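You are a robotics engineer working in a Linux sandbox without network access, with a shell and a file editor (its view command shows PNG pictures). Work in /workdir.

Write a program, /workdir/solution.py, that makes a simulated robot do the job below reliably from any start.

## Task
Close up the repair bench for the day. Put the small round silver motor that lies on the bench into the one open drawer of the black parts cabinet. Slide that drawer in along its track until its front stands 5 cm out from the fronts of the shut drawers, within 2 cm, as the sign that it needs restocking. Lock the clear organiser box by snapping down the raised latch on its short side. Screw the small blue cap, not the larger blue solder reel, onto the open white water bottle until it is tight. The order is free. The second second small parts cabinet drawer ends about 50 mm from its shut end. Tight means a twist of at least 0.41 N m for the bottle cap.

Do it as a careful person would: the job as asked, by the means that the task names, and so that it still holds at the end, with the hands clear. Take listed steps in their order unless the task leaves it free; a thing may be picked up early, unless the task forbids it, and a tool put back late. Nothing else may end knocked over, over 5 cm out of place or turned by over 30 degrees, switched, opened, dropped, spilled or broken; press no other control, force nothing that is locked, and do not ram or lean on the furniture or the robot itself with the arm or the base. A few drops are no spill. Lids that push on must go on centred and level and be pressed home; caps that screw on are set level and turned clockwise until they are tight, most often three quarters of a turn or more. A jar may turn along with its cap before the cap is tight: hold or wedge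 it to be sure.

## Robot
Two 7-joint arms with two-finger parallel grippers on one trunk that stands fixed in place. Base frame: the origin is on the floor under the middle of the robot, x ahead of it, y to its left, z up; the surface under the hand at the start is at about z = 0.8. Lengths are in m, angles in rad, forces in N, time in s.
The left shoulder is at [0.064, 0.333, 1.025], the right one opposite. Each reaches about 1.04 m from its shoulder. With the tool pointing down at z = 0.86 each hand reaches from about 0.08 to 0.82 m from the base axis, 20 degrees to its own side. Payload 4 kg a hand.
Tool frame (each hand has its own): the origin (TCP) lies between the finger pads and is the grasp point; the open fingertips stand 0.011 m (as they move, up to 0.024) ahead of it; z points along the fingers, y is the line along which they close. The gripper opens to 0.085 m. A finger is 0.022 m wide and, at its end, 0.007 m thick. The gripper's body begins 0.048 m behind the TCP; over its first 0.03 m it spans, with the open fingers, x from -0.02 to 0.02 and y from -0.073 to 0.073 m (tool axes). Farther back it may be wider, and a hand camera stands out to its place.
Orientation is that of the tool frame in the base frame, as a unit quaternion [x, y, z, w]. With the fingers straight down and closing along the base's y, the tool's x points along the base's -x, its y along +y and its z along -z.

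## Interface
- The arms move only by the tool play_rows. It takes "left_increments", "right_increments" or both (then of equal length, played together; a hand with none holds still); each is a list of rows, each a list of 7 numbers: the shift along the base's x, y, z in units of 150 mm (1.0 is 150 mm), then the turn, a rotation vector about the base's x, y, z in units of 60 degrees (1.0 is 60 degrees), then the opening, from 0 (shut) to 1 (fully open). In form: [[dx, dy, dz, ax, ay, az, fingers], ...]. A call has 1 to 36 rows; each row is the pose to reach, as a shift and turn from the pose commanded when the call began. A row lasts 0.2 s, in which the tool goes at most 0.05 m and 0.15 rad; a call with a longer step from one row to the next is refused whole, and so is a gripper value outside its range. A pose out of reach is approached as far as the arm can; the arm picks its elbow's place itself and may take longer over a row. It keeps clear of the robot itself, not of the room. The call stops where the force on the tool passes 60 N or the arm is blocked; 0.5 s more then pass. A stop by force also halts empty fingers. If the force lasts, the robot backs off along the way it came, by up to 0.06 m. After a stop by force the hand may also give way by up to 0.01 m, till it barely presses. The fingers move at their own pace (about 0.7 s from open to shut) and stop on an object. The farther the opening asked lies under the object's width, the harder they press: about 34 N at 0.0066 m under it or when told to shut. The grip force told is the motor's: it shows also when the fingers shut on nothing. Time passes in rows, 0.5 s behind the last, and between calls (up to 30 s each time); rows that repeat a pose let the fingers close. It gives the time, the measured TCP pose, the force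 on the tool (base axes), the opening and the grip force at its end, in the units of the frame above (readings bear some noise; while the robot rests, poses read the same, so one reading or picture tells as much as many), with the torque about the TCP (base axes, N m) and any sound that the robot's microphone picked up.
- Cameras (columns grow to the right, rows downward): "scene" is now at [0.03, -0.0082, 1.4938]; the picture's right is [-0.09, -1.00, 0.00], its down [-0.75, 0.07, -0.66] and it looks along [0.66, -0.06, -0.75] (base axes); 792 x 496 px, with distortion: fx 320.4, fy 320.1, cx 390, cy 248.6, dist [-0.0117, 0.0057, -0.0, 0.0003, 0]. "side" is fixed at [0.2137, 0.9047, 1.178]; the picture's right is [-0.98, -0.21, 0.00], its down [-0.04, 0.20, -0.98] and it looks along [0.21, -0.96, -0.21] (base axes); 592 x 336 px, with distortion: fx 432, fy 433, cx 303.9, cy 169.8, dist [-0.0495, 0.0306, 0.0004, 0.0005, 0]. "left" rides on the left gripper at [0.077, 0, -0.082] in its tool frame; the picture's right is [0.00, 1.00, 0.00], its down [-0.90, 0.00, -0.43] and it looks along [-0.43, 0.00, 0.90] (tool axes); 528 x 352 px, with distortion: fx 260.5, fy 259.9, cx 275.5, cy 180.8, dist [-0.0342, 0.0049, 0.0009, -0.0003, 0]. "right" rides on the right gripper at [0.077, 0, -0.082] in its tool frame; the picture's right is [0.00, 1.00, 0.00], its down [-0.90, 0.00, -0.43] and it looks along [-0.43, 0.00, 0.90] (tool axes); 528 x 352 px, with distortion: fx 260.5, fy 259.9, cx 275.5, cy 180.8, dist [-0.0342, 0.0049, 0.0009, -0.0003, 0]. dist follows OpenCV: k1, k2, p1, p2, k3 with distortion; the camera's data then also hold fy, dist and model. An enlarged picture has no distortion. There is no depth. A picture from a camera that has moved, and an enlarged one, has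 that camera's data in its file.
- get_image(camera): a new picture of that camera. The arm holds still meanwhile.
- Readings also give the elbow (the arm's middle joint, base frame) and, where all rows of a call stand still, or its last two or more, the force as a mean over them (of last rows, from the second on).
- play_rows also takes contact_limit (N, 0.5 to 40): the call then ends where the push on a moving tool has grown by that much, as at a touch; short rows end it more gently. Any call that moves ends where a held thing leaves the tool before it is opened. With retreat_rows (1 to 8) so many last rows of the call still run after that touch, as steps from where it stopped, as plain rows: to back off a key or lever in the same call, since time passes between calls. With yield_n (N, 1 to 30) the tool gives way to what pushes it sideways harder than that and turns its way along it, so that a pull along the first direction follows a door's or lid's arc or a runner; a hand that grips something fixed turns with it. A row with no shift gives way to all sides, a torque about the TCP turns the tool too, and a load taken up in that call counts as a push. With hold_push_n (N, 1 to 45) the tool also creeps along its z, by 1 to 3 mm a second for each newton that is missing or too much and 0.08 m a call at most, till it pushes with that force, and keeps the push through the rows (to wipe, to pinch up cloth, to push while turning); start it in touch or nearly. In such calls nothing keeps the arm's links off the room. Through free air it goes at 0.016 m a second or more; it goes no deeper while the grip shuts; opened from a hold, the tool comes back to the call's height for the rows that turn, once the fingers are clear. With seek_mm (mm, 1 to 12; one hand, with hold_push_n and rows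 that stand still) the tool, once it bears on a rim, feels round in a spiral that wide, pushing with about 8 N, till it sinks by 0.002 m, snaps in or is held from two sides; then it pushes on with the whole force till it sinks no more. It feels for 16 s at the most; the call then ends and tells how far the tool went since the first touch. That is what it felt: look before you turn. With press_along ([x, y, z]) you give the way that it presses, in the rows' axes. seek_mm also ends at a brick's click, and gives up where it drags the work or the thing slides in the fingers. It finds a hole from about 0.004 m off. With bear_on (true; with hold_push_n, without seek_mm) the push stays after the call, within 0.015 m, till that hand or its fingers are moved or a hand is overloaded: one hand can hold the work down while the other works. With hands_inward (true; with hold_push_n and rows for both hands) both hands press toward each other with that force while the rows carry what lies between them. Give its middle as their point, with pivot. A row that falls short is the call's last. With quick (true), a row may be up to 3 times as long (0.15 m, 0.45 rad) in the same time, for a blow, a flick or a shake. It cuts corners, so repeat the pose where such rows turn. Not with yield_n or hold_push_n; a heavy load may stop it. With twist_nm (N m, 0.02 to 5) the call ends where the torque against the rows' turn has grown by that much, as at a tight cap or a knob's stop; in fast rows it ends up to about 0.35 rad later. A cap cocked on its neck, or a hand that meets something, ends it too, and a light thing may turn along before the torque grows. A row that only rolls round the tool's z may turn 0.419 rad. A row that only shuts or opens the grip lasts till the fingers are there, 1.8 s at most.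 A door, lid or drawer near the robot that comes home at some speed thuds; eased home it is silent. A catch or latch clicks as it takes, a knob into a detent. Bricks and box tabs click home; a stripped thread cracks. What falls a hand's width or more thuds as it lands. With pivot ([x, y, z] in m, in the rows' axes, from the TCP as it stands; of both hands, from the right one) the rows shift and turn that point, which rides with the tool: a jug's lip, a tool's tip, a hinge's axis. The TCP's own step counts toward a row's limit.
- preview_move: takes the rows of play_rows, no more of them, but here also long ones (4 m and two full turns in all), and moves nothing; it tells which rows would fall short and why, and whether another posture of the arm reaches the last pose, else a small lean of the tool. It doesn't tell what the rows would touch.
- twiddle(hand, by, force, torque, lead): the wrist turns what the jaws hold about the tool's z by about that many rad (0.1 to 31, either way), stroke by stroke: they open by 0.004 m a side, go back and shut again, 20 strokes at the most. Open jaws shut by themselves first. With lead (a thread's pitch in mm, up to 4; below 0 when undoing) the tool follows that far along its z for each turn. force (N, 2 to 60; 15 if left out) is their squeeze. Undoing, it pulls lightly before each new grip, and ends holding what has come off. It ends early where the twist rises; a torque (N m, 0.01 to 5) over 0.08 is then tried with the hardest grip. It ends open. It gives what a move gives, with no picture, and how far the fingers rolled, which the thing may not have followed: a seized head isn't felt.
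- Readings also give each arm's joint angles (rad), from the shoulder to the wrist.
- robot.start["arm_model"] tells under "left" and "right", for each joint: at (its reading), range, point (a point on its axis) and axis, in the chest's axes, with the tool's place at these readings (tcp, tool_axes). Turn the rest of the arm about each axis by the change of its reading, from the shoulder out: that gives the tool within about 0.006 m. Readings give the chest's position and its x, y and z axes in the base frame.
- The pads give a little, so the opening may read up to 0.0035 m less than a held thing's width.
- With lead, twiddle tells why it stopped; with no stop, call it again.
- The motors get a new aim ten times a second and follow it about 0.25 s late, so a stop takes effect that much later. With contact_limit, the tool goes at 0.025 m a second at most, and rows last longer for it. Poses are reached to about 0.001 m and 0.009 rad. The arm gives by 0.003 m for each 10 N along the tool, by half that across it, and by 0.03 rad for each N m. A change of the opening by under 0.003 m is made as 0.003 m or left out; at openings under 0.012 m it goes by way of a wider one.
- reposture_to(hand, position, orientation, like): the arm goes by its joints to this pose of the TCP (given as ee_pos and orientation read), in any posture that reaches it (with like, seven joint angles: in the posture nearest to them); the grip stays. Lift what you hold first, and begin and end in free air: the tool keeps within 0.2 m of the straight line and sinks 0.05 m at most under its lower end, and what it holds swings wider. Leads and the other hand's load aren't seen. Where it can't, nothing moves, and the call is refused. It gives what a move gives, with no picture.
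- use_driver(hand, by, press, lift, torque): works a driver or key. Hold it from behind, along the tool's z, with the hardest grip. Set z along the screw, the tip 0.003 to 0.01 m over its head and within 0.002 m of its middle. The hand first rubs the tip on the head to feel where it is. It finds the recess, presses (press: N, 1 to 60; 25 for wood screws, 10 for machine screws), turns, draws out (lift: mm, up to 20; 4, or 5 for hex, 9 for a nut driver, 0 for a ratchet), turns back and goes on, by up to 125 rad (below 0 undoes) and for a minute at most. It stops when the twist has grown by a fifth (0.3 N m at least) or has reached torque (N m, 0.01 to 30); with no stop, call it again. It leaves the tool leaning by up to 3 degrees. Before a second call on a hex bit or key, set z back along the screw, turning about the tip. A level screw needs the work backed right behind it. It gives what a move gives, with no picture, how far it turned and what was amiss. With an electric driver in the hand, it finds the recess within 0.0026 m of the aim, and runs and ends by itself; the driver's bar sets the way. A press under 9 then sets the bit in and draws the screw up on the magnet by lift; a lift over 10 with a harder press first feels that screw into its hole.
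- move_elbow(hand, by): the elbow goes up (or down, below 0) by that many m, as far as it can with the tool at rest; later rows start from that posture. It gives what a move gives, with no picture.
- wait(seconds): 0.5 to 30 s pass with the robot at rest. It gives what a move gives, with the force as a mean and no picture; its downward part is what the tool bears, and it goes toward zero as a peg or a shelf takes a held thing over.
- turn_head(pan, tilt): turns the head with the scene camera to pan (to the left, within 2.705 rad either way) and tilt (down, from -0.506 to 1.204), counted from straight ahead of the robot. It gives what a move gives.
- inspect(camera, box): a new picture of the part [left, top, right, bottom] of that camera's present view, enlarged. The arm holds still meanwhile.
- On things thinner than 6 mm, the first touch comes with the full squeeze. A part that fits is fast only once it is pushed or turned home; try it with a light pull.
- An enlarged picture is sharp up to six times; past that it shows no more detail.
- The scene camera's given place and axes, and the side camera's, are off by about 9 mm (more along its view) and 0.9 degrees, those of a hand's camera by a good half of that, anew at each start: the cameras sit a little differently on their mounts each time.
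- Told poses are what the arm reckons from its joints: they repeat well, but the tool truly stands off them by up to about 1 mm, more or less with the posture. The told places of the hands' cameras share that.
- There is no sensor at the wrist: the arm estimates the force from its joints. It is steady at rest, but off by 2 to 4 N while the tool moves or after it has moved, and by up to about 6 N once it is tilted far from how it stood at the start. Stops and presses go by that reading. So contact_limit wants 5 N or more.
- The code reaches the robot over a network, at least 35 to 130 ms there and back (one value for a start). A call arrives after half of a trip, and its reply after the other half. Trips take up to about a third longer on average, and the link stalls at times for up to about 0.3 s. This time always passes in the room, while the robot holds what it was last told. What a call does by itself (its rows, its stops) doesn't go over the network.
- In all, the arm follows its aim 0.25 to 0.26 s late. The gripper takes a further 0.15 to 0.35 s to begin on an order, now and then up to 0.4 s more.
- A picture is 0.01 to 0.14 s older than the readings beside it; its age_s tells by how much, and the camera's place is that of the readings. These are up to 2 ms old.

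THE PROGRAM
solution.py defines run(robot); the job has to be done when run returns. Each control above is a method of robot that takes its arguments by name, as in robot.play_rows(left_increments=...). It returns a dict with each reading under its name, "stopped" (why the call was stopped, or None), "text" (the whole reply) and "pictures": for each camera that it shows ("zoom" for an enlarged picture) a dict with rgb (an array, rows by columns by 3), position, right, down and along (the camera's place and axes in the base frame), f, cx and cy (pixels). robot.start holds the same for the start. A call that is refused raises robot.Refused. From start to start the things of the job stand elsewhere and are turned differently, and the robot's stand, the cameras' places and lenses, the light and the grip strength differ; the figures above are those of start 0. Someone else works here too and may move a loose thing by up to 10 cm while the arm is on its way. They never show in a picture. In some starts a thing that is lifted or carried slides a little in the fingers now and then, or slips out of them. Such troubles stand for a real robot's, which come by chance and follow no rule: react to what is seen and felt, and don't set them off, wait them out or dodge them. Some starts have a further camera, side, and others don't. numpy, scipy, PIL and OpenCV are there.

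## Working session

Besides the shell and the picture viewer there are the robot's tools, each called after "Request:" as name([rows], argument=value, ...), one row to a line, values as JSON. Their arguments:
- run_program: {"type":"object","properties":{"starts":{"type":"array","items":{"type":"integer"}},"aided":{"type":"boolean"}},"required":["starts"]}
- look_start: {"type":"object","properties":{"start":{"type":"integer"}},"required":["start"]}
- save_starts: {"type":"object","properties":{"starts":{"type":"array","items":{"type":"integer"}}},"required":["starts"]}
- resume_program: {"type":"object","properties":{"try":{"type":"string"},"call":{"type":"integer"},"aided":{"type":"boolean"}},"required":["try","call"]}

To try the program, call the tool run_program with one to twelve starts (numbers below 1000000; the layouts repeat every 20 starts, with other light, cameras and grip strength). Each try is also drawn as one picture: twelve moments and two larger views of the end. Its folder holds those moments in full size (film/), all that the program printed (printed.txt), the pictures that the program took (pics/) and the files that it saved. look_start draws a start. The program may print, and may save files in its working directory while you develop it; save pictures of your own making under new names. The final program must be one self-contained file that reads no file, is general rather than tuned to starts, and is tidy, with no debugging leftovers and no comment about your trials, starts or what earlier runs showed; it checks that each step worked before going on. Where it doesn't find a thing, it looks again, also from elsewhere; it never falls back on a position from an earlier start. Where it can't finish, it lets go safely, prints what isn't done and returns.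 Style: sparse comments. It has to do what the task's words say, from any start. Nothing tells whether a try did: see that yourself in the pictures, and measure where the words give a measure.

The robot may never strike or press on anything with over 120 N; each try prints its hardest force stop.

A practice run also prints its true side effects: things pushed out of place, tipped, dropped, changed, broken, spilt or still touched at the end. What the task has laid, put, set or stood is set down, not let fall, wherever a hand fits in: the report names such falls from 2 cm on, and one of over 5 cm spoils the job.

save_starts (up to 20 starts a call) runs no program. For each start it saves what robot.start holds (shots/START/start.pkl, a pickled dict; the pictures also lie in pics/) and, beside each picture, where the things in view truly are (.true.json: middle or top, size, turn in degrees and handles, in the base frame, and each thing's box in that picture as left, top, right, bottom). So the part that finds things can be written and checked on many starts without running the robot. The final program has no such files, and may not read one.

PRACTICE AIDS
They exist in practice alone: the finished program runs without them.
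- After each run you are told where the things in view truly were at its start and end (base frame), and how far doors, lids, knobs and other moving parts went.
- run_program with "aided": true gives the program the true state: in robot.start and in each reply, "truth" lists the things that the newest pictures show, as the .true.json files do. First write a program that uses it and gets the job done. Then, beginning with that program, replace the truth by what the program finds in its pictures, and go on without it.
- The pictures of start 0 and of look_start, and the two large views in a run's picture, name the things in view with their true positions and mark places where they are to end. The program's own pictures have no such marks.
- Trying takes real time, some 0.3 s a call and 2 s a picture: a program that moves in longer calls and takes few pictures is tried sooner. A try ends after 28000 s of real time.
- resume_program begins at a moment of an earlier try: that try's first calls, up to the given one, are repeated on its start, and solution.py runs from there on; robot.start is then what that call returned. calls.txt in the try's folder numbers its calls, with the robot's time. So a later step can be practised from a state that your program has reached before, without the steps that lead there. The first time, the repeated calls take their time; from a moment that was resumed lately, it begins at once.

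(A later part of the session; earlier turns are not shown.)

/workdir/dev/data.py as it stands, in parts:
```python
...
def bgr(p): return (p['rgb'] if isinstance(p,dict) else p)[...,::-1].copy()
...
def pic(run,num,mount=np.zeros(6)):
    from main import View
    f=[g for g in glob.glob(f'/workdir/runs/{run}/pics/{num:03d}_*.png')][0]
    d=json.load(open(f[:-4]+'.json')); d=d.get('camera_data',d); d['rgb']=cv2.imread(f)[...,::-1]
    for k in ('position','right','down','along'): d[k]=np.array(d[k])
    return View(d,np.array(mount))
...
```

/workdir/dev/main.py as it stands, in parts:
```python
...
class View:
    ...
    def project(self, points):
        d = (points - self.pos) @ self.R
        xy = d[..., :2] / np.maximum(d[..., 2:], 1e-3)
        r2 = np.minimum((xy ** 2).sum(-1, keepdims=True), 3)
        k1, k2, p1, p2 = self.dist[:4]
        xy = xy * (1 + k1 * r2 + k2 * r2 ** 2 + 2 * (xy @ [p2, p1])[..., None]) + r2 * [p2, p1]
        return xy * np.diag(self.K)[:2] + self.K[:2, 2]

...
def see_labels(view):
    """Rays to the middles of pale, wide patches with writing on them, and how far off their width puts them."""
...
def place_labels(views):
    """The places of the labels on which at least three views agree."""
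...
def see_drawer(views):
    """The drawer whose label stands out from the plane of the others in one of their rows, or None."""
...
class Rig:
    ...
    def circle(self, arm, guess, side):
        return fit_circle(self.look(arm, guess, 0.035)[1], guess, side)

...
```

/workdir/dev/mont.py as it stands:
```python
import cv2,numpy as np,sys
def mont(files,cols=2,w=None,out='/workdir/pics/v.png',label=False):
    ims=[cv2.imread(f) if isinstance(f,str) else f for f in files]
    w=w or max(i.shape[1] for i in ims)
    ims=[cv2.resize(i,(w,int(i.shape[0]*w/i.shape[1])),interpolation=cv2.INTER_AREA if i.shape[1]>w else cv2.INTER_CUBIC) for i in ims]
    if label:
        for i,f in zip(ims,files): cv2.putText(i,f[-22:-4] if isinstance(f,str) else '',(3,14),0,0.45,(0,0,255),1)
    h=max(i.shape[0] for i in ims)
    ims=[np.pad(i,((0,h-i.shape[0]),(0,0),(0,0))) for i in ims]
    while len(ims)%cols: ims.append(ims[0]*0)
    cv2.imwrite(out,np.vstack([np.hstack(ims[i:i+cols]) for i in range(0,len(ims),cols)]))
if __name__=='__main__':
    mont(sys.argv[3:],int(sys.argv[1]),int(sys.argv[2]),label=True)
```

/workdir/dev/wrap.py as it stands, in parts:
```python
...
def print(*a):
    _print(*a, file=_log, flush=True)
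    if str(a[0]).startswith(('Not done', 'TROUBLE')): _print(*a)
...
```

```bash
cd /workdir; cat solution.py | sed -n 620,1230p
```

```text
        self.slide(self.p + 0.002 * UP)
        return bool(self.slide(self.p + 0.01 * UP, contact_limit=6)["stopped"])

    def check_load(self, width):
        if abs(self.width - width) > 0.004:
            raise Trouble(f"the {self.name} hand does not hold what it should")

    def release(self, margin=0.016):
        self.grip(self.width + margin)
        self.taken_at = None

    def set_down(self, p, R):
        """Lowers the load from just over `p` until it stands, and lets go."""
        self.move(p + 0.02 * UP, R)
        if self.width < 0.004:
            raise Trouble(f"the {self.name} hand has lost its load")
        self.slide(p - 0.002 * UP, R, contact_limit=6)
        self.release()

    def let_go(self):
        """Puts back what the hand carries, and leaves it open in free air."""
        if self.taken_at is not None and self.width > 0.004:
            p, R = self.taken_at
            if apart(p, self.p) > 0.01:
                self.travel(p + 0.02 * UP, R)
            self.set_down(p, R)
        elif self.opening == 0 and self.width > 0.004:
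            self.release()
        self.taken_at = None
        self.rise()
        if self.opening < OPEN:
            self.grip(OPEN)


class Rig:
    """The robot, and what it has seen of the bench."""

    def __init__(self, robot):
        self.robot, self.last = robot, robot.start
        self.left, self.right = Arm(self, "left"), Arm(self, "right")
        self.mounts = {camera: np.zeros(6) for camera in ("left", "right", "scene")}
        self.bench = 0.8
        self.overview = self.bottle = self.drawer = self.empty_drawer = None
        self.latch_clicked = self.cap_started = False

    def call(self, name, **arguments):
        try:
            self.last = getattr(self.robot, name)(**arguments)
        except self.robot.Refused as refusal:
            raise Refusal(f"a move was refused: {refusal}") from refusal
        return self.last

    def above(self, p):
        return at_height(p, max(p[2], self.bench + FREE_AIR))

    def shift_camera(self, arm, shift):
        """Corrects the place of a hand's camera by a shift in the base frame."""
        self.mounts[arm.name][:3] += View(self.picture(arm.name), np.zeros(6)).R.T @ shift

    def picture(self, camera):
        return self.robot.get_image(camera=camera)["pictures"][camera]

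    def enlarged(self, camera, corner, span):
        box = [int(v) for v in (*corner, *(corner + span))]
        return View(self.robot.inspect(camera=camera, box=box)["pictures"]["zoom"], self.mounts[camera])

    def look(self, arm, at, half):
        """The hand camera's whole picture, and an enlargement that reaches `half` to each side of `at`."""
        whole = View(self.picture(arm.name), self.mounts[arm.name])
        share = 2 * half * whole.K[0, 0] / np.linalg.norm(at - whole.pos) / whole.size[1]
        span = whole.size * np.clip(share, 1 / 6, 0.9)
        return [whole, self.enlarged(arm.name, np.clip(whole.project(at) - span / 2, 0, whole.size - span), span)]

    def circle(self, arm, guess, side):
        return fit_circle(self.look(arm, guess, 0.035)[1], guess, side)

    def scan(self, camera, n):
        """The whole picture and its n by n enlarged parts."""
        whole = View(self.picture(camera), self.mounts[camera])
        span = whole.size * 1.1 / n
        corners = itertools.product(*[np.linspace(0, room, n) for room in whole.size - span])
        return [whole] + [self.enlarged(camera, np.array(corner), span) for corner in corners]

    def overhead(self, arm, p):
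        """Looks down on a place from high up, as steeply as the arm allows."""
        lean = min(1.6 * apart(p, arm.shoulder), 0.44)
        arm.travel(*camera_pose(at_height(p, self.bench + 0.05), attitude(arm.outward(p), lean), 0.45))

    def surveys(self, arm):
        """Views of the bench: the head's last ones, new ones, and then the hand's from several places."""
        if self.overview is not None:
            yield self.overview
        self.left.park()
        self.right.park()
        self.call("turn_head", pan=0.0, tilt=0.85)
        self.overview = self.scan("scene", 3)
        yield self.overview
        for x, y in ((0.4, 0.0), (0.35, 0.3), (0.55, 0.25), (0.55, -0.05), (0.35, -0.2)):
            self.overhead(arm, np.array([x, y * arm.side, 0]))
            yield self.scan(arm.name, 2)

    def spot(self, thing, views, near, half, step=None, skip=(), strictness=1.0):
        found = thing.see(Plan(views, at_height(near, self.bench + thing.level), half, step or thing.step, skip))
        return found if found.score > strictness * thing.enough else None

    def guesses(self, arm, thing):
        """Places where a thing may be, from one survey after another."""
        tried = []
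        for survey in self.surveys(arm):
            for _ in range(2):
                guess = self.spot(thing, survey, (0.5, 0), (0.42, 0.75), skip=tried[-4:], strictness=0.6)
                if guess is not None:
                    tried.append(guess.at)
                    yield guess.at

    def locate(self, arm, thing, half=0.15, known=None):
        """Finds a thing and confirms it from above; gives the find and the views of it."""
        for guess in itertools.chain([] if known is None else [known], self.guesses(arm, thing)):
            try:
                self.overhead(arm, guess)
            except Trouble:
                continue
            views = self.look(arm, at_height(guess, self.bench + thing.level), min(half, 0.17))
            self.note_bottle(views, guess)
            found = self.spot(thing, views, guess, half)
            if found is not None:
                return found, views
        raise Trouble(f"the {thing.name} was not found")

    def note_bottle(self, views, near):
        found = self.spot(NECK, views, near, 0.25)
        if found is not None:
            self.bottle = found.at

    def clearance(self, p, R, width):
        """The gap between the hand and the bottle."""
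        if self.bottle is None:
            return np.inf
        middles, radii = hand_balls(p, R, width)
        lows = middles[:, 2] - radii / 2 - self.bench
        bottle = np.interp(lows, [SHOULDER_Z, RING_Z, RIM_Z + 0.02, RIM_Z + 0.1], [BOTTLE_R, RING_R, RING_R, -0.1])
        return np.min(np.linalg.norm((middles - self.bottle)[:, :2], axis=1) - radii - bottle)

    def roomiest(self, arm, poses, width):
        """The first of the poses that is in reach and well clear of the bottle, or else the clearest."""
        gaps = [min(self.clearance(p, R, width), 0.012) for p, R in poses]
        for margin, i in itertools.product((0.15, 0.06), np.argsort(np.negative(gaps), kind="stable")):
            if gaps[i] > 0.003 and arm.ease(*poses[i]) > margin:
                return poses[i]
        raise Trouble(f"there is no room for the {arm.name} hand")

    def clear_place(self, arm, leaving):
        """The most open place on a strip before the robot, not counting the thing at `leaving`."""
        middle = np.array([0.355, -0.11, self.bench])
        self.overhead(arm, middle)
        plan = Plan(self.look(arm, middle, 0.2), middle, 0.2, 0.002)
        bare = (cv2.blur(plan.bare * plan.allowed, (5, 5)) > 0.4) | (plan.distances(leaving) < 0.04)
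        room = cv2.distanceTransform(bare.astype(np.uint8), cv2.DIST_L2, 5) * plan.step
        room = np.minimum(room, (plan.distances(self.bottle) - 0.08) / 2) * plan.mask(block(-0.02, 0.02, 0.08), 0)
        return plan.grid[np.unravel_index(room.argmax(), room.shape)]

    def grasp_pose(self, middle, R, width):
        """The pose that has `middle` between the pads and the fingertips just off the bench."""
        edges = np.linspace(-FINGER_W / 2, FINGER_W / 2, 23)
        pad = R.apply([(x, 0, tip_reach(width) - back) for x in edges for back in np.arange(0, 0.035, 0.0005)])
        z = self.bench + 0.003 - pad[:, 2].min()
        touching = pad[np.abs(z + pad[:, 2] - middle[2]) < 0.002]
        return at_height(middle - touching.mean(axis=0), z), R

    def best_grasp(self, arm, middle, yaws, width, views):
        """As upright a grasp as there is room for, with the fingers coming down on bare bench."""
        plan = Plan(views, middle, 0.04, 0.001)
        fingers = without(block(-0.013, 0.013, width / 2 + 0.017), block(-1, 1, width / 2 + 0.003))
        clutter = {yaw: max(0, 0.85 - plan.bare[plan.mask(fingers, yaw)].mean()) for yaw in yaws}
        choices = sorted(itertools.product(LEANS, yaws), key=lambda c: abs(c[0]) + 3 * clutter[c[1]])

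        def grasps(*skews):
            return [self.grasp_pose(middle, attitude(yaw + s, lean), width) for lean, yaw in choices for s in skews]

        try:
            return self.roomiest(arm, grasps(0), width + 0.016)
        except Trouble:
            return self.roomiest(arm, grasps(0.25, -0.25), width + 0.016)


# ---------------------------------------------------------------- the steps

def get_ready(rig):
    """Calibrates both hand cameras and finds the bottle, which the hands have to keep clear of."""
    heights = []
    for arm, other in ((rig.left, rig.right), (rig.right, rig.left)):
        other.park()
        pictures = [rig.robot.start["pictures"][arm.name]]
        for x, y, yaw, lean, toward in CALIBRATION_VIEWS:
            R = attitude(yaw * arm.side, lean, toward * arm.side)
            distance = (FREE_AIR + R.apply(CAMERA_AT)[2]) / -R.apply(CAMERA_ALONG)[2]
            arm.travel(*camera_pose(np.array([x, y * arm.side, rig.bench]), R, distance))
            pictures.append(rig.picture(arm.name))
        rig.mounts[arm.name], height = calibrate(pictures)
        heights.append(height)
    rig.bench = np.mean(heights)
    rig.bottle = rig.locate(rig.left, NECK)[0].at


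def find_latch(rig):
    """The raised latch on one of the box's short sides, or None if looks from over both show none."""
    arm = rig.left
    lid, views = rig.locate(arm, BOX, 0.29)
    ends = [(lid.at + heading(yaw) * (LID_L + 0.003), yaw) for yaw in (lid.yaw, lid.yaw + np.pi)]
    latches = [see_latch(views, *end) for end in ends]
    for hinge, yaw in ends:
        if not any(latches):
            rig.overhead(arm, hinge)
            latches.append(see_latch(rig.look(arm, hinge, 0.07), hinge, yaw))
    return better(*filter(None, latches)) if any(latches) else None


def press_latch(rig, latch):
    """Presses the flap's tip down with the shut fingers until it clicks."""
    arm, out = rig.left, heading(latch.yaw)
    attitudes = [attitude(latch.yaw + np.pi + turn, lean, latch.yaw + np.pi / 2)
                 for lean in (0, 0.3, -0.3) for turn in (0, 0.3, -0.3, 0.6, -0.6)]
    p, R = rig.roomiest(arm, [(latch.at + 0.023 * out, R) for R in attitudes], 0)
    arm.grip(0)
    arm.travel(p + 0.07 * UP, R)
    latch = see_latch(rig.look(arm, latch.at, 0.06), latch.at, latch.yaw)
    if latch is None:
        raise Trouble("the box is no longer where it was")
    for further in (0, 0.001, 0.002, 0.003):
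        p = latch.at + (0.023 - further) * out
        arm.move(p + 0.04 * UP, R)
        reply = arm.slide(p - 3 * further * UP, R, contact_limit=15)
        rig.latch_clicked = "click" in str(reply.get("heard"))
        on_lid = arm.p[2] > p[2] + 0.02
        arm.move(p + 0.04 * UP, R)
        if rig.latch_clicked or on_lid:
            break
    arm.let_go()


def lock_box(rig):
    rig.right.park()
    latch = find_latch(rig)
    if latch is not None:
        press_latch(rig, latch)
        latch = find_latch(rig)
    if latch is not None or not rig.latch_clicked:
        raise Trouble("the latch was not seen and heard to snap down")


def measure_drawer(rig, target, facing):
    """Looks at the cabinet from one place after another until the open drawer is made out; or gives None."""
    arm, views = rig.right, []
    for turn, height in CABINET_VIEWS:
        p = at_height(target - 0.28 * heading(facing + turn), rig.bench + height)
        R = attitude(facing + 0.6 * turn, 1.05)
        if arm.ease(p, R) < 0.05:
            continue
        arm.travel(p, R)
        views.append(rig.look(arm, target, 0.15)[1])
        drawer = see_drawer(views)
        if drawer is not None:
            return drawer
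    return None


def drawer_guesses(rig):
    """The open drawer as it was last seen, and then as it shows from where each survey has the cabinet."""
    yield rig.drawer
    for survey in rig.surveys(rig.right):
        cabinet = see_cabinet(survey)
        if cabinet is not None:
            yield measure_drawer(rig, cabinet, rig.right.outward(cabinet))


def find_drawer(rig):
    """Measures the open drawer from straight before it; it has to lie on the same track as the guess."""
    rig.left.park()
    for guess in filter(None, drawer_guesses(rig)):
        drawer = measure_drawer(rig, guess.label + guess.inward * guess.out / 2, bearing(guess.inward))
        if drawer is not None and np.linalg.norm(np.cross(drawer.label - guess.label, drawer.inward)) < 0.015:
            rig.drawer = drawer
            return drawer
    raise Trouble("the open drawer was not found")


def pick_motor(rig):
    """Gives the height of the grasp over the bench."""
    arm, width = rig.right, 2 * MOTOR_R
    motor, views = rig.locate(arm, MOTOR)
    p, R = rig.best_grasp(arm, motor.at, [motor.yaw, motor.yaw + np.pi], width, views)
    arm.travel(p + 0.07 * UP, R)
    near = rig.spot(MOTOR, rig.look(arm, motor.at, 0.04), motor.at, 0.045, step=0.0005, strictness=0.45)
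    if near is None or apart(near.at, motor.at) > 0.012:
        raise Trouble("the motor is no longer where it was")
    if np.cos(near.yaw - motor.yaw) > 0.9:
        R = spin(near.yaw - motor.yaw) * R
    arm.take(*rig.grasp_pose(near.at, R, width), width)
    arm.lift()
    return arm.taken_at[0][2] - rig.bench


def motor_in_drawer(rig, place, R):
    """Whether something has appeared in the drawer since the first look into it."""
    arm = rig.right
    arm.travel(arm.aloft(place, R), R)
    middle = place + 0.015 * rig.drawer.inward + MOTOR_R * UP
    views = rig.look(arm, middle, 0.08)
    rig.empty_drawer = rig.empty_drawer or views
    before, now = (Plan(v, middle, 0.095, 0.0005) for v in (rig.empty_drawer, views))
    slack = np.ones((7, 7))
    change = np.maximum(now.light - cv2.dilate(before.light, slack), cv2.erode(before.light, slack) - now.light)
    inside = now.mask(block(-0.065, 0.08, 0.04), bearing(rig.drawer.inward))
    return now.match([(ramp(change * inside, 0.07, 0.2), ring(0, MOTOR_R), 1)], 0.011).score > 0.25


def store_motor(rig):
    arm = rig.right
    drawer = find_drawer(rig)
    R = attitude(bearing(drawer.inward), 0.44)
    place = drawer.label + 0.052 * drawer.inward - FLOOR_UNDER_LABEL * UP
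    if motor_in_drawer(rig, place, R):
        return
    grasp_height = pick_motor(rig)
    arm.travel(place + 0.1 * UP, R)
    arm.check_load(2 * MOTOR_R)
    arm.slide(place + (grasp_height + 0.002) * UP, R, contact_limit=6)
    if arm.p[2] > place[2] + grasp_height + 0.03:
        raise Trouble("the hand was stopped above the drawer")
    arm.check_load(2 * MOTOR_R)
    arm.release(0.006)
    arm.move(place + 0.1 * UP, R, speed=0.05)
    arm.let_go()
    if not motor_in_drawer(rig, place, R):
        raise Trouble("the motor is not seen in the drawer")


def set_drawer(rig):
    """Pushes the drawer in by its label, and measures it again."""
    arm = rig.right
    drawer = find_drawer(rig)
    excess = drawer.out - DRAWER_OUT
    if excess > 0.008:
        R = attitude(bearing(drawer.inward), 0.6)
        touch = drawer.label + 0.003 * UP - R.apply([FINGER_W / 2, 0, tip_reach(0)])
        before = touch - 0.025 * drawer.inward
        arm.grip(0)
        arm.travel(before, R)
        arm.slide(touch + excess * drawer.inward, R, contact_limit=25)
        arm.move(before, R)
        arm.let_go()
        drawer = find_drawer(rig)
    if abs(drawer.out - DRAWER_OUT) > 0.014:
        raise Trouble(f"the drawer stands {drawer.out * 100:.1f} cm out")


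def cap_grasp(rig, cap, views):
    """The cap's middle, and the left hand's pose to take it across its width."""
    arm = rig.left
    if cap.yaw is None:
        turns = sorted(np.arange(-2.4, 2.5, 0.2), key=lambda a: abs(a - 1))
        middle, yaws = cap.at, arm.outward(cap.at) + np.array(turns)
    else:
        middle, yaws = at_height(cap.at, rig.bench + CAP_R), [cap.yaw, cap.yaw + np.pi]
    return middle, *rig.best_grasp(arm, middle, yaws, 2 * CAP_R, views)


def carry_cap(rig, middle, p, R):
    """Moves the cap to an open place, which it gives."""
    arm, width = rig.left, 2 * CAP_R
    place = at_height(rig.clear_place(arm, middle), middle[2])
    turns = [spin(yaw - camera_yaw(R)) for yaw in (TIPPING_YAW - np.pi, TIPPING_YAW)]
    end, end_R = rig.roomiest(arm, [(place + turn.apply(p - middle), turn * R) for turn in turns], width + 0.016)
    arm.travel(p + 0.05 * UP, R)
    arm.take(p, R, width)
    end[2] = arm.p[2]
    arm.lift()
    arm.travel(end + 0.05 * UP, end_R)
    arm.set_down(end, end_R)
    arm.let_go()
    return place


def tip_cap(rig, cap):
    """Tips the cap over by a quarter, with half a turn of the hand about an axis that leans by 45 degrees."""
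    arm, width = rig.right, 2 * CAP_R
    yaw = TIPPING_YAW if cap.yaw is None else cap.yaw + np.pi * (np.cos(cap.yaw - TIPPING_YAW) < 0)
    on_side = at_height(cap.at, rig.bench + CAP_R)
    p, R = rig.grasp_pose(cap.at, attitude(yaw, 0.95), width)
    half = Rot.from_rotvec(np.pi / 2 * (heading(yaw) - UP) / np.sqrt(2))
    start, end = (p, R), (on_side + (half * half).apply(p - cap.at), half * half * R)
    arm.travel(cap.at + 0.1 * UP, attitude(yaw))
    if cap.yaw is not None:
        # Turned round first, so that a second tipping goes on where the first one left off.
        start, end = end, start
        arm.take(*rig.grasp_pose(on_side, attitude(yaw), width), width)
        arm.lift()
        arm.roll(np.pi)
        arm.set_down(arm.taken_at[0], arm.R)
        arm.lift()
    arm.move(start[0] + 0.06 * UP, start[1])
    arm.take(*start, width)
    arm.move(start[0] + 0.02 * UP, speed=0.05)
    arm.move(cap.at + 0.042 * UP, half * R)
    arm.move(end[0] + 0.02 * UP, end[1])
    arm.set_down(*end)
    arm.lift()
    arm.let_go()


def right_cap(rig, place):
    """Tips the cap at this open place until it stands on its open end."""
    rig.left.park()
    for _ in range(3):
        cap, views = rig.locate(rig.right, CAP, known=place)
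        if is_upright(cap, views) or apart(cap.at, place) > 0.04:
            break
        tip_cap(rig, cap)
    rig.right.park()


def ready_cap(rig):
    """Sees to it that the cap stands upright where it can be taken from straight above; gives that grasp."""
    place = None
    for _ in range(3):
        cap, views = rig.locate(rig.left, CAP, known=place)
        middle, p, R = cap_grasp(rig, cap, views)
        upright = is_upright(cap, views)
        if upright and R.apply(UP)[2] < -0.999:
            return middle, p, R
        place = carry_cap(rig, middle, p, R)
        if not upright:
            right_cap(rig, place)
    raise Trouble("the cap could not be stood upright")


def cap_in_hand(rig, held):
    """Where the cap's middle is seen in the tool's frame, if it is about at `held`."""
    arm = rig.left
    rig.call("wait", seconds=0.5)
    guess = arm.p + arm.R.apply(held)
    middle, tilt = fit_held_cap(rig.look(arm, guess, 0.035)[1], guess, arm.R.apply([0, 1, 0]))
    if abs(tilt) > 0.12 or np.linalg.norm(middle - guess) > 0.01:
        raise Trouble("the cap sits badly in the fingers")
    return arm.R.inv().apply(middle - arm.p)


def pick_cap(rig):
    """Gives where the camera sees the cap in the tool's frame, and the error of that sight along the pads."""
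    arm, width = rig.left, 2 * CAP_R
    middle, p, R = ready_cap(rig)
    arm.travel(p + (HOVER - 0.01) * UP, R)
    middle = at_height(rig.circle(arm, at_height(middle, rig.bench + CAP_EDGE_Z), 1), middle[2])
    arm.take(*rig.grasp_pose(middle, R, width), width)
    held = arm.R.inv().apply(middle - arm.p) * [1, 0, 1]
    seen = cap_in_hand(rig, held)
    arm.lift()
    return seen, (seen - held) * [1, 0, 1]


def wound_back(arm, p):
    """Fingers down over `p`, with the wrist at the start of its clockwise range."""
    return attitude(arm.outward(p) + 2.6)


def centre_on_neck(rig):
    """Measures the neck from opposite sides, which also shows what is left of the camera's error."""
    arm = rig.left
    neck, seen = rig.locate(arm, NECK, known=rig.bottle)[0].at, []
    for turn in (np.pi, 0):
        arm.travel(neck + HOVER * UP, spin(-turn) * wound_back(arm, neck))
        seen.append(rig.circle(arm, neck, -1))
    error = (seen[0] - seen[1]) / 2
    if np.linalg.norm(error) > 0.0035:
        raise Trouble("the bottle moved while it was measured")
    rig.shift_camera(arm, error)
    rig.bottle = seen[1] + error


def start_cap(rig):
    """Sets the cap on the neck and runs it on a little."""
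    arm = rig.left
    rig.right.park()
    centre_on_neck(rig)
    seen, error = pick_cap(rig)
    R = wound_back(arm, rig.bottle)
    arm.travel(rig.bottle + HOVER * UP, R)
    arm.check_load(2 * CAP_R)
    rig.bottle = rig.circle(arm, rig.bottle, -1)
    held = cap_in_hand(rig, seen) - error
    on_rim = at_height(rig.bottle, rig.bench + RIM_Z + CAP_H / 2) - R.apply(held)
    seated, missed = on_rim[2] - 0.006, on_rim[2] - 0.017
    arm.settle(on_rim + 0.008 * UP, R)
    arm.slide(on_rim - 0.02 * UP, R, contact_limit=6)
    for reach in (3, 5):
        arm.check_load(2 * CAP_R)
        if arm.p[2] < missed:
            break
        if arm.p[2] > seated:
            arm.play(STILL, hold_push_n=8, seek_mm=reach)
        arm.roll(1.2, hold_push_n=8, pivot=floats(arm.R.apply(held)))
    if not missed < arm.p[2] < seated and not arm.is_held_down():
        raise Trouble("the cap did not go down on the neck")
    rig.bottle, rig.cap_started = arm.p, True
    arm.release()


def hold_bottle(rig):
    """Takes the bottle by its shoulder with the level right hand, while the left one watches."""
    arm, watcher = rig.right, rig.left
    capped = rig.locate(watcher, CAPPED, known=rig.bottle)[0]
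    top = rig.circle(watcher, at_height(capped.at, rig.bench + CAPPED_Z), 1)
    rig.bottle = hold = at_height(top, rig.bench + SHOULDER_Z)
    sides = arm.outward(hold) + np.arange(0.3, 1.35, 0.1)
    R = arm.easiest([(hold, attitude(a - np.pi, np.pi / 2, a)) for a in sides])[1]
    beyond = bearing(R.apply(UP)) + np.array([0, 0.4, -0.4, 0.8, -0.8])
    watcher.travel(*watcher.easiest([(hold + 0.18 * heading(a) + 0.18 * UP, attitude(a)) for a in beyond]))
    arm.travel(hold + 0.23 * UP, R)
    plan = Plan(rig.look(watcher, top, 0.04), top, 0.02, 0.0005)
    if plan.blue[plan.distances(top) < CAP_R].mean() < 0.8:
        raise Trouble("the bottle is no longer where it was")
    arm.move(hold + 0.13 * UP, R, speed=0.12)
    for _ in range(3):
        arm.grip(OPEN)
        arm.slide(hold, R, contact_limit=10)
        if arm.p[2] > hold[2] + 0.016:
            break
        arm.grip(0)
        if arm.width > 2 * BOTTLE_R - 0.007 and arm.p[2] < hold[2] + 0.008:
            return
    raise Trouble("the right hand did not get hold of the bottle")


def turn_cap(rig, top):
    """One stroke of the left wrist; gives the twist that the cap held at its end."""
    arm = rig.left
    R = wound_back(arm, top)
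    arm.grip(2 * CAP_R + 0.016)
    arm.move(top + 0.03 * UP, R)
    arm.move(top + 0.009 * UP, R, contact_limit=10)
    arm.grip(0)
    arm.check_load(2 * CAP_R)
    slack = arm.twist()
    if any(arm.roll(2.2, twist_nm=0.35, hold_push_n=5)["stopped"] for _ in range(2)):
        for _ in range(10):
            if arm.twist() - slack > TWIST:
                break
            arm.roll(0.06)
    held = arm.twist()
    arm.release()
    return held - arm.twist()


def cap_bottle(rig):
    arm = rig.left
    if not rig.cap_started:
        start_cap(rig)
    hold_bottle(rig)
    top = at_height(rig.bottle, rig.bench + CAPPED_Z)
    for _ in range(4):
        arm.travel(top + HOVER * UP, wound_back(arm, top))
        top = rig.circle(arm, top, 1)
        if turn_cap(rig, top) > TIGHT:
            return
    raise Trouble("the cap did not come tight")


def clear_hands(rig):
    """Lets go of everything and moves both hands aside; gives whether that worked."""
    for _ in range(3):
        try:
            for arm in (rig.left, rig.right):
                arm.let_go()
                arm.park()
            return True
        except Trouble:
            continue
    return False


def attempt(rig, step, what):
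    """Runs a step, afresh after each trouble; gives whether it is done."""
    for _ in range(TRIES):
        try:
            step(rig)
            return True
        except (Trouble, ValueError, IndexError, cv2.error) as trouble:
            reason = trouble
        finally:
            clear_hands(rig)
    print(f"Not done: {what} ({reason}).")
    return False


def run(robot):
    rig = Rig(robot)
    if attempt(rig, get_ready, "any part of the job"):
        attempt(rig, lock_box, "locking the organiser box")
        attempt(rig, store_motor, "putting the motor into the drawer")
        attempt(rig, set_drawer, "setting the drawer 5 cm out")
        attempt(rig, cap_bottle, "screwing the cap on tight")
    if not clear_hands(rig):
        print("Not done: moving the hands clear.")
```

```bash
cd /workdir; python dev/mont.py 3 640 $(for k in 200 201 202 203 204 205 207 208 209; do ls runs/037_start$k/film/11_*; done) && python -c "
import cv2;print(cv2.imread('pics/v.png').shape)"; cat dev/t_202.py; ls runs/037_start202/pics | sed -n 1,400p | grep png | tr '\n' ' '
```

```text
(1200, 1920, 3)
from data import *
import main as M
run=sys.argv[1]
names=sorted((int(p.split('/')[-1].split('_')[0]),p.split('_')[-1][:-4]) for p in glob.glob(f'/workdir/runs/{run}/pics/*.png'))
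pairs=[b[0] for a,b,c in zip(names,names[1:],names[2:]+[(0,'')]) if a[1]=='right' and b[1]=='zoom' and c[1]!='zoom']
V=[(n,pic(run,n)) for n in pairs]
V=[(n,v) for n,v in V if v.R[2,2]>-0.8]
print([n for n,v in V])
print([len(M.see_labels(v)) for n,v in V])
ims=[]
for n,v in V[int(sys.argv[2]):int(sys.argv[3])]:
    im=bgr(v.rgb)
    for ray,far in M.see_labels(v): cv2.circle(im,tuple(int(c) for c in v.project(v.pos+ray*far)),5,(0,0,255),2)
    ims.append(im)
mont(ims,3,528)
000_left.png 000_right.png 000_scene.png 000_side.png 007_left.png 011_left.png 015_left.png 019_left.png 022_left.png 029_right.png 033_right.png 037_right.png 041_right.png 044_right.png 051_scene.png 052_zoom.png 053_zoom.png 054_zoom.png 055_zoom.png 056_zoom.png 057_zoom.png 058_zoom.png 059_zoom.png 060_zoom.png 064_left.png 065_zoom.png 074_left.png 075_zoom.png 081_left.png 082_zoom.png 092_left.png 093_zoom.png 097_left.png 098_zoom.png 101_left.png 102_zoom.png 111_right.png 112_zoom.png 115_right.png 116_zoom.png 120_right.png 121_zoom.png 124_right.png 125_zoom.png 129_right.png 130_zoom.png 133_right.png 134_zoom.png 137_right.png 138_zoom.png 142_right.png 143_zoom.png 146_right.png 147_zoom.png 153_scene.png 154_zoom.png 155_zoom.png 156_zoom.png 157_zoom.png 158_zoom.png 159_zoom.png 160_zoom.png 161_zoom.png 162_zoom.png 166_right.png 167_zoom.png 170_right.png 171_zoom.png 174_right.png 175_zoom.png 179_right.png 180_zoom.png 183_right.png 184_zoom.png 187_right.png 188_zoom.png 192_right.png 193_zoom.png 196_right.png 197_zoom.png 201_right.png 202_zoom.png 205_right.png 206_zoom.png 207_zoom.png 208_zoom.png 209_zoom.png 212_right.png 213_zoom.png 214_zoom.png 215_zoom.png 216_zoom.png 219_right.png 220_zoom.png 221_zoom.png 222_zoom.png 223_zoom.png 227_right.png 228_zoom.png 229_zoom.png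 230_zoom.png 231_zoom.png 234_right.png 235_zoom.png 236_zoom.png 237_zoom.png 238_zoom.png 246_right.png 247_zoom.png 250_right.png 251_zoom.png 254_right.png 255_zoom.png 259_right.png 260_zoom.png 263_right.png 264_zoom.png 267_right.png 268_zoom.png 271_right.png 272_zoom.png 276_right.png 277_zoom.png 280_right.png 281_zoom.png 286_scene.png 287_zoom.png 288_zoom.png 289_zoom.png 290_zoom.png 291_zoom.png 292_zoom.png 293_zoom.png 294_zoom.png 295_zoom.png 298_right.png 299_zoom.png 302_right.png 303_zoom.png 307_right.png 308_zoom.png 311_right.png 312_zoom.png 315_right.png 316_zoom.png 319_right.png 320_zoom.png 323_right.png 324_zoom.png 328_right.png 329_zoom.png 332_right.png 333_zoom.png 336_right.png 337_zoom.png 340_right.png 341_zoom.png 344_right.png 345_zoom.png 349_right.png 350_zoom.png 353_right.png 354_zoom.png 358_right.png 359_zoom.png 375_right.png 376_zoom.png 383_right.png 384_zoom.png 388_right.png 389_zoom.png 392_right.png 393_zoom.png 396_right.png 397_zoom.png 400_right.png 401_zoom.png 404_right.png 405_zoom.png 408_right.png 409_zoom.png 421_right.png 422_zoom.png 425_right.png 426_zoom.png 430_right.png 431_zoom.png 434_right.png 435_zoom.png 438_right.png 439_zoom.png 442_right.png 443_zoom.png 446_right.png 447_zoom.png 450_right.png 451_zoom.png 454_right.png 455_zoom.png 459_right.png 
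```

View /workdir/pics/v.png

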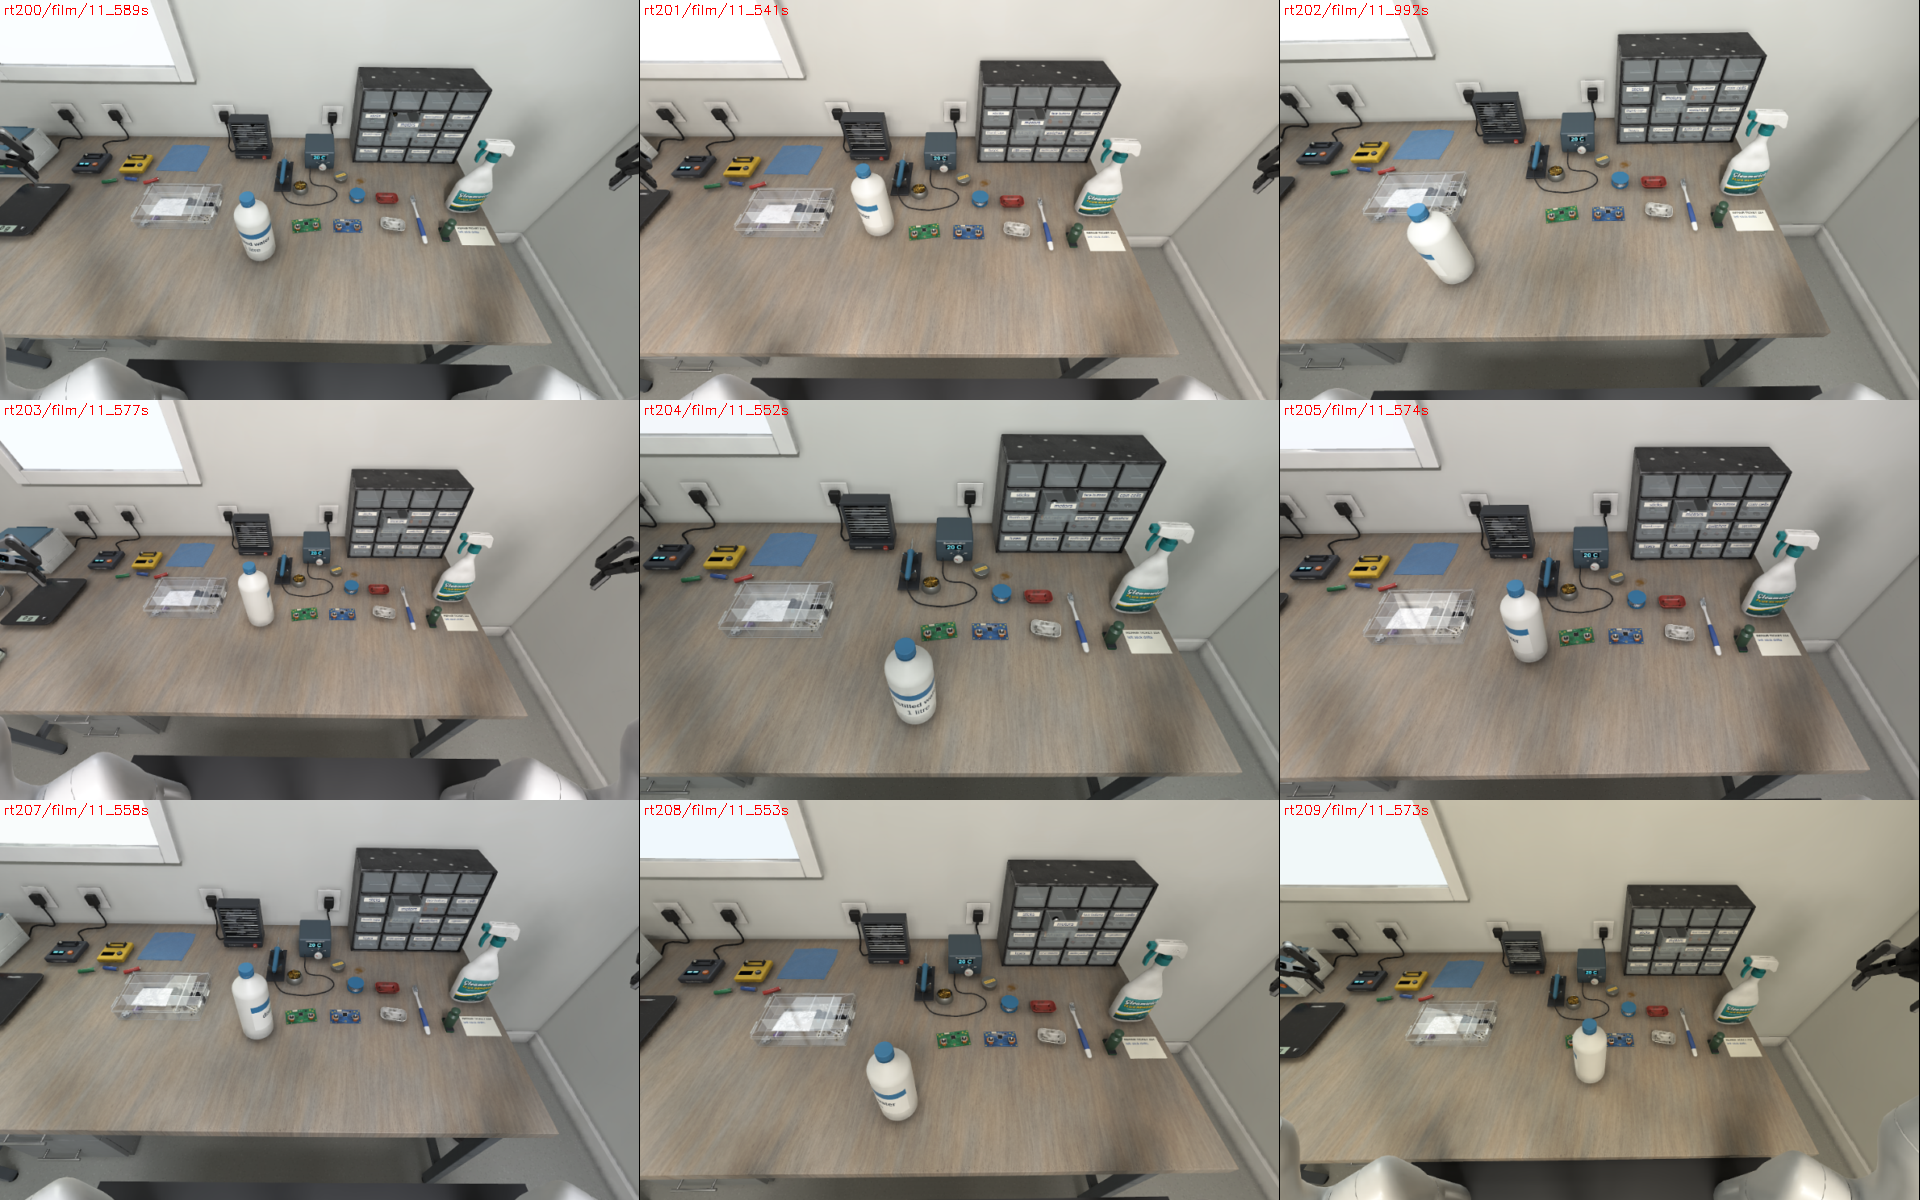

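```bash
cd /workdir/dev; cat data.py; cat ../runs/037_start202/pics/112_zoom.json; echo; sed -n 105,150p ../runs/037_start202/calls.txt | cut -c1-200; cat build.sh ../build.sh 2>/dev/null
```

```text
import pickle,glob,sys,numpy as np
sys.path.insert(0,'/workdir/dev')
from mont import mont
np.set_printoptions(precision=2,suppress=True,linewidth=170)
def runs(pat='013_*'):
    for f in sorted(glob.glob(f'/workdir/runs/{pat}/data.pkl')):
        D=pickle.load(open(f,'rb')); T={}
        for p in D.values():
            for t in p.get('truth') or []: T[t['name']]=t
        yield f.split('/')[-2],D,T
def bgr(p): return (p['rgb'] if isinstance(p,dict) else p)[...,::-1].copy()
import json,cv2,os
def pic(run,num,mount=np.zeros(6)):
    from main import View
    f=[g for g in glob.glob(f'/workdir/runs/{run}/pics/{num:03d}_*.png')][0]
    d=json.load(open(f[:-4]+'.json')); d=d.get('camera_data',d); d['rgb']=cv2.imread(f)[...,::-1]
    for k in ('position','right','down','along'): d[k]=np.array(d[k])
    return View(d,np.array(mount))
import re
def looks(run):
    """[(arm, who, zoom number)], mounts, bench, log"""
    log=open(f'/workdir/runs/{run}/log.txt').read()
    m=[np.array(x.split(),float) for x in re.findall(r'calibrate \[(.*?)\]',log)]
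    bench=np.mean([float(x) for x in re.findall(r'calibrate \[.*?\] ([\d.]+)',log)])
    L=re.findall(r'look (\w+) (\w+) t=',log)
    names=[p.split('/')[-1][:-4] for p in sorted(glob.glob(f'/workdir/runs/{run}/pics/*.png'))]
    pairs=[int(b.split('_')[0]) for a,b,c in zip(names,names[1:],names[2:]+['x_x']) if a.split('_')[1] in('left','right') and b.endswith('zoom') and not c.endswith('zoom')]
    return [(a,w,n) for (a,w),n in zip(L,pairs)],dict(left=m[0],right=m[1]),bench,log
{"position": [0.5708, -0.1829, 1.267], "right": [-0.2246, -0.9745, -0.0003], "down": [-0.8012, 0.1849, -0.5691], "along": [0.5546, -0.1276, -0.8223], "f": 552.8, "cx": 209.2, "cy": 226.8, "age_s": 0.039}
105 216.4 s get_image
106 216.5 s inspect
107 219.0 s reposture_to
108 219.9 s play_rows
109 220.0 s get_image
110 220.1 s inspect
111 223.0 s reposture_to
112 223.9 s play_rows
113 224.0 s get_image
114 224.1 s inspect
115 235.0 s reposture_to
116 236.0 s play_rows
117 236.0 s get_image
118 236.1 s inspect
119 239.3 s reposture_to
120 240.3 s play_rows
121 240.3 s get_image
122 240.4 s inspect
123 242.3 s play_rows
124 246.5 s reposture_to
125 247.4 s play_rows
126 248.5 s turn_head
127 248.6 s get_image
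128 248.7 s inspect
129 248.8 s inspect
130 248.8 s inspect
131 248.9 s inspect
132 249.0 s inspect
133 249.1 s inspect
134 249.2 s inspect
135 249.3 s inspect
136 249.4 s inspect
137 261.6 s reposture_to
138 262.6 s play_rows
139 262.7 s get_image
140 262.7 s inspect
141 265.3 s reposture_to
142 266.3 s play_rows
143 266.3 s get_image
144 266.4 s inspect
145 275.2 s reposture_to
146 276.3 s play_rows
147 276.3 s get_image
148 276.4 s inspect
149 280.1 s reposture_to
150 281.1 s play_rows
#!/bin/bash
cd /workdir/dev; cat p1.py p2.py p3.py p4.py > main.py
if [ "$1" = clean ]; then cp main.py ../solution.py; else cat main.py wrap.py $@ > ../solution.py; fi
python -m py_compile ../solution.py && wc -l main.py
```

```bash
cd /workdir/dev; cat > t_202.py <<'E'
from data import *
import main as M
run=sys.argv[1]
nums=[int(x) for x in sys.argv[2:]]
V=[(n,pic(run,n)) for n in nums]
print([len(M.see_labels(v)) for n,v in V])
ims=[]
for n,v in V:
    im=bgr(v.rgb)
    for ray,far in M.see_labels(v): cv2.circle(im,tuple(int(c) for c in v.project(v.pos+ray*far)),5,(0,0,255),2)
    ims.append(im)
mont(ims,3,528)
L=M.place_labels([v for n,v in V]); print(L*1000); print(M.see_drawer([v for n,v in V]))
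E
timeout 200 python t_202.py 037_start202 112 116 121 125 130 134 138 143 147
```

```text
[4, 5, 3, 0, 2, 5, 3, 6, 1]
[[ 883.54 -322.68 1005.01]
 [ 884.24 -420.34 1005.56]
 [ 872.61 -134.79 1011.5 ]
 [ 883.79 -132.25 1002.83]
 [ 756.94 -225.77 1005.12]
 [ 884.62 -420.9   930.9 ]]
None
```

View /workdir/pics/v.png

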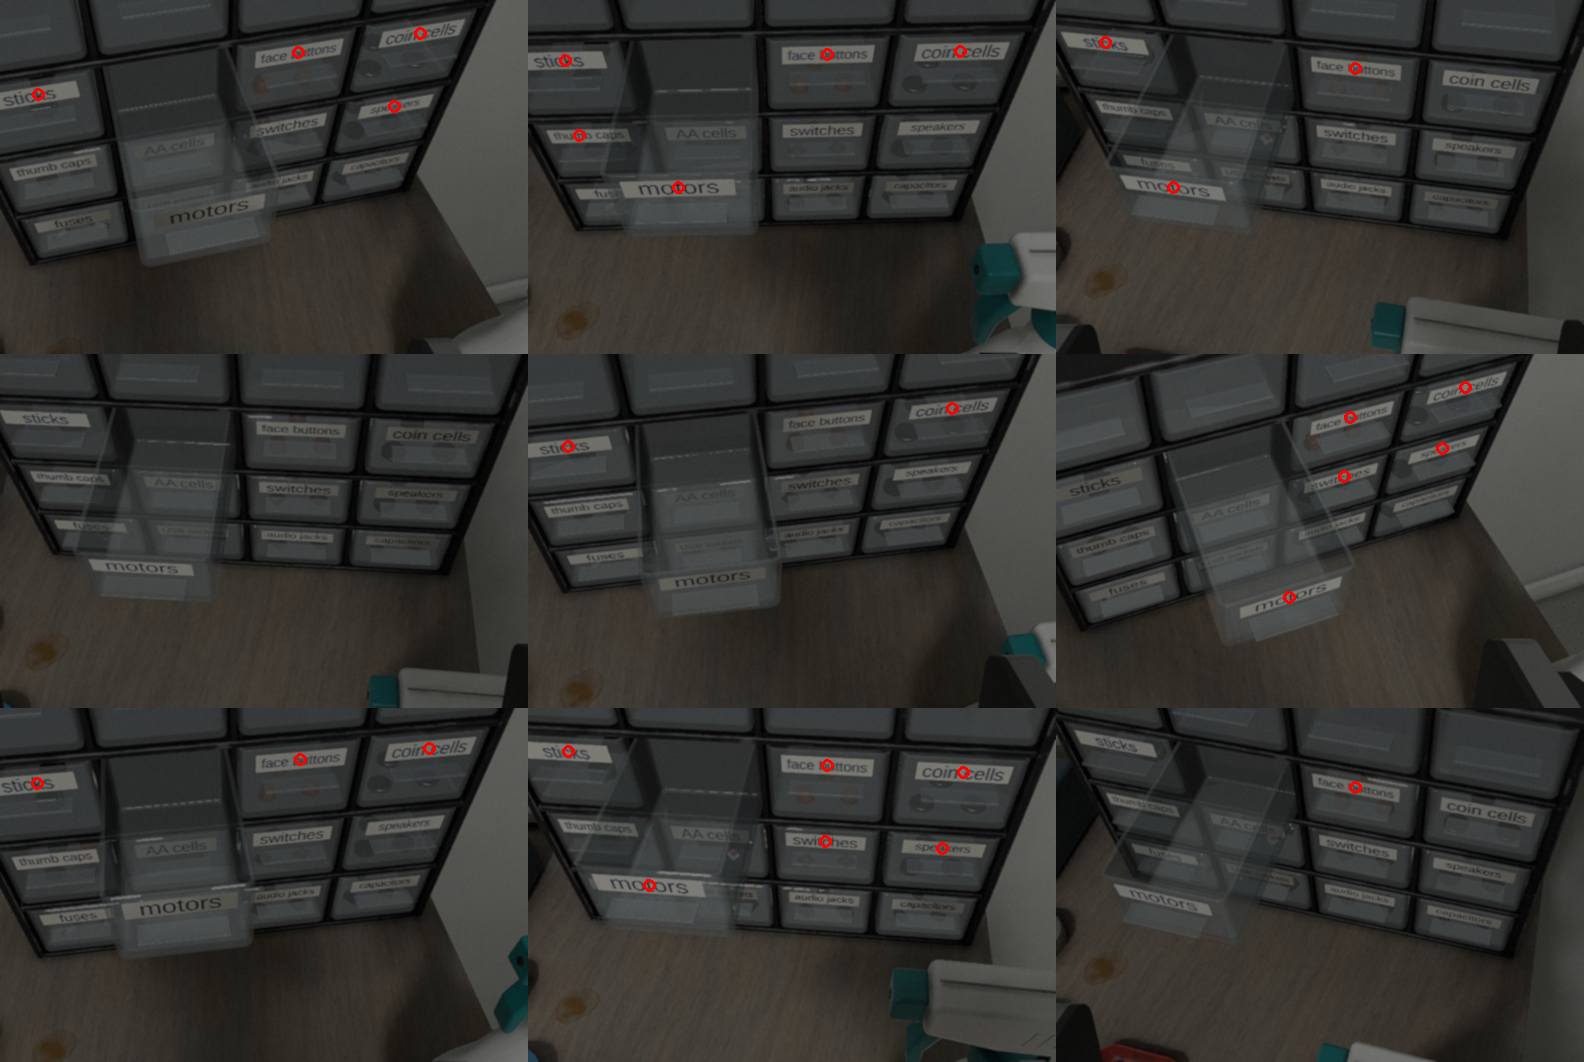

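```bash
cd /workdir/dev; cat mk_sets.py; echo ------; cat t_drawer.py; echo -----; cat t_lab5.py; ls *.pkl; python - <<'E'
from data import *
for run in sorted(glob.glob('/workdir/runs/03[3-7]_*')):
    out=[]
    for cam in ('left','right','scene'):
        im=cv2.imread(f'{run}/pics/000_{cam}.png')
        out.append(np.median(im.mean(2)) if im is not None else 0)
    print(run[14:],np.round(out))
E
```

```text
# cache every cabinet measure (views + truth) of the logged runs
from data import *
import main as M, pickle
S=[]
for f in sorted(glob.glob('/workdir/runs/0*/log.txt')):
    run=f.split('/')[-2]
    log=open(f).read()
    if 'see_drawer' not in log or log.count('calibrate [')<2: continue
    try: L,mounts,bench,log=looks(run)
    except Exception as e: print(run,e); continue
    names=sorted((int(p.split('/')[-1].split('_')[0]),p.split('_')[-1][:-4]) for p in glob.glob(f'/workdir/runs/{run}/pics/*.png'))
    pairs=[b[0] for a,b,c in zip(names,names[1:],names[2:]+[(0,'')]) if a[1] in('right','left') and b[1]=='zoom' and c[1]!='zoom']
    who=re.findall(r'look (\w+) (\w+) t=',log)
    it=iter(pairs); cur=[]; kind='fine'; sets=[]
    for line in log.splitlines():
        if 'see_cabinet' in line:
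            if cur: sets.append((kind,cur,None)); cur=[]
            kind='coarse'
        m=re.search(r'look (\w+) (\w+) t=',line)
        if m:
            n=next(it,None)
            if m[2].startswith("measure") and n: cur.append(n)
        if 'see_drawer Drawer' in line:
            sets.append((kind,cur,line)); cur=[]; kind='fine'
    for kind,ns,line in sets:
        if ns: S.append((run,kind,ns,mounts['right'],line))
    print(run,[(k,len(n)) for k,n,_ in sets])
pickle.dump(S,open('sets.pkl','wb'))
------
from data import *
import main as M, pickle
from multiprocessing import Pool
S=pickle.load(open('sets.pkl','rb'))
def one(s):
    run,kind,ns,mount,line=s
    orig=M.see_labels; cache={}
    M.see_labels=lambda v: cache[id(v)] if id(v) in cache else cache.setdefault(id(v),orig(v))
    V=[pic(run,n,mount) for n in ns]; d=None; k=0
    for k in range(3,len(V)+1):
        d=M.see_drawer(V[:k])
        if d: break
    M.see_labels=orig
    return f"{kind[0]}{k}/{len(ns)} "+(f"{d.out*1000:.0f} y{d.label[1]*1000:.0f} z{d.label[2]*1000:.0f} a{M.bearing(d.inward)*1000:.0f}" if d else 'NONE')
runs_=sorted({s[0] for s in S})
T=[s for r in runs_ for s in [s for s in S if s[0]==r][:3]]
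with Pool(4) as P: R=P.map(one,T)
for r in runs_: print(r[4:],' | '.join(x for s,x in zip(T,R) if s[0]==r))
-----
from data import *
import main as M, pickle
S=pickle.load(open('sets.pkl','rb'))
ims=[]
for run,kind,ns,mount,line in S:
    if run in sys.argv[1:] and not any(r==run and k==kind for r,k in globals().setdefault('done',[])):
        done.append((run,kind))
        V=[pic(run,n,mount) for n in ns]
        print(run,kind,(M.place_labels(V)*1000).round().astype(int).tolist())
        for v in V[:4] if kind=='coarse' else V[:2]:
            im=bgr(v.rgb)
            for ray,far in M.see_labels(v): cv2.circle(im,tuple(int(c) for c in v.project(v.pos+ray*far)),5,(0,0,255),2)
            ims.append(im)
mont(ims,3,528)
cal.pkl
sets.pkl
033_start102 [ 97. 127. 141.]
033_start103 [125. 156. 133.]
033_start105 [125. 129. 128.]
033_start106 [128. 140. 135.]
033_start107 [156. 159. 149.]
033_start95 [130. 119. 131.]
034_start106 [128. 140. 135.]
034_start78 [106. 117. 132.]
035_start108 [126. 120. 120.]
035_start109 [138. 160. 116.]
035_start110 [132. 129. 138.]
035_start111 [128. 141. 124.]
035_start112 [137. 164. 135.]
035_start113 [143. 158. 139.]
035_start114 [118. 142. 136.]
035_start116 [146. 135. 139.]
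035_start117 [129. 132. 137.]
035_start118 [126. 141. 136.]
035_start119 [127. 109. 145.]
035_start124 [131. 178. 137.]
036_start112 [137. 164. 135.]
036_start116 [146. 135. 139.]
037_start200 [122. 132. 136.]
037_start201 [146. 115. 150.]
037_start202 [121.  69. 129.]
037_start203 [139. 146. 125.]
037_start204 [122. 133. 122.]
037_start205 [124. 124. 131.]
037_start206 [133. 126. 134.]
037_start207 [108. 135. 137.]
037_start208 [118. 119. 138.]
037_start209 [119. 131. 144.]
```

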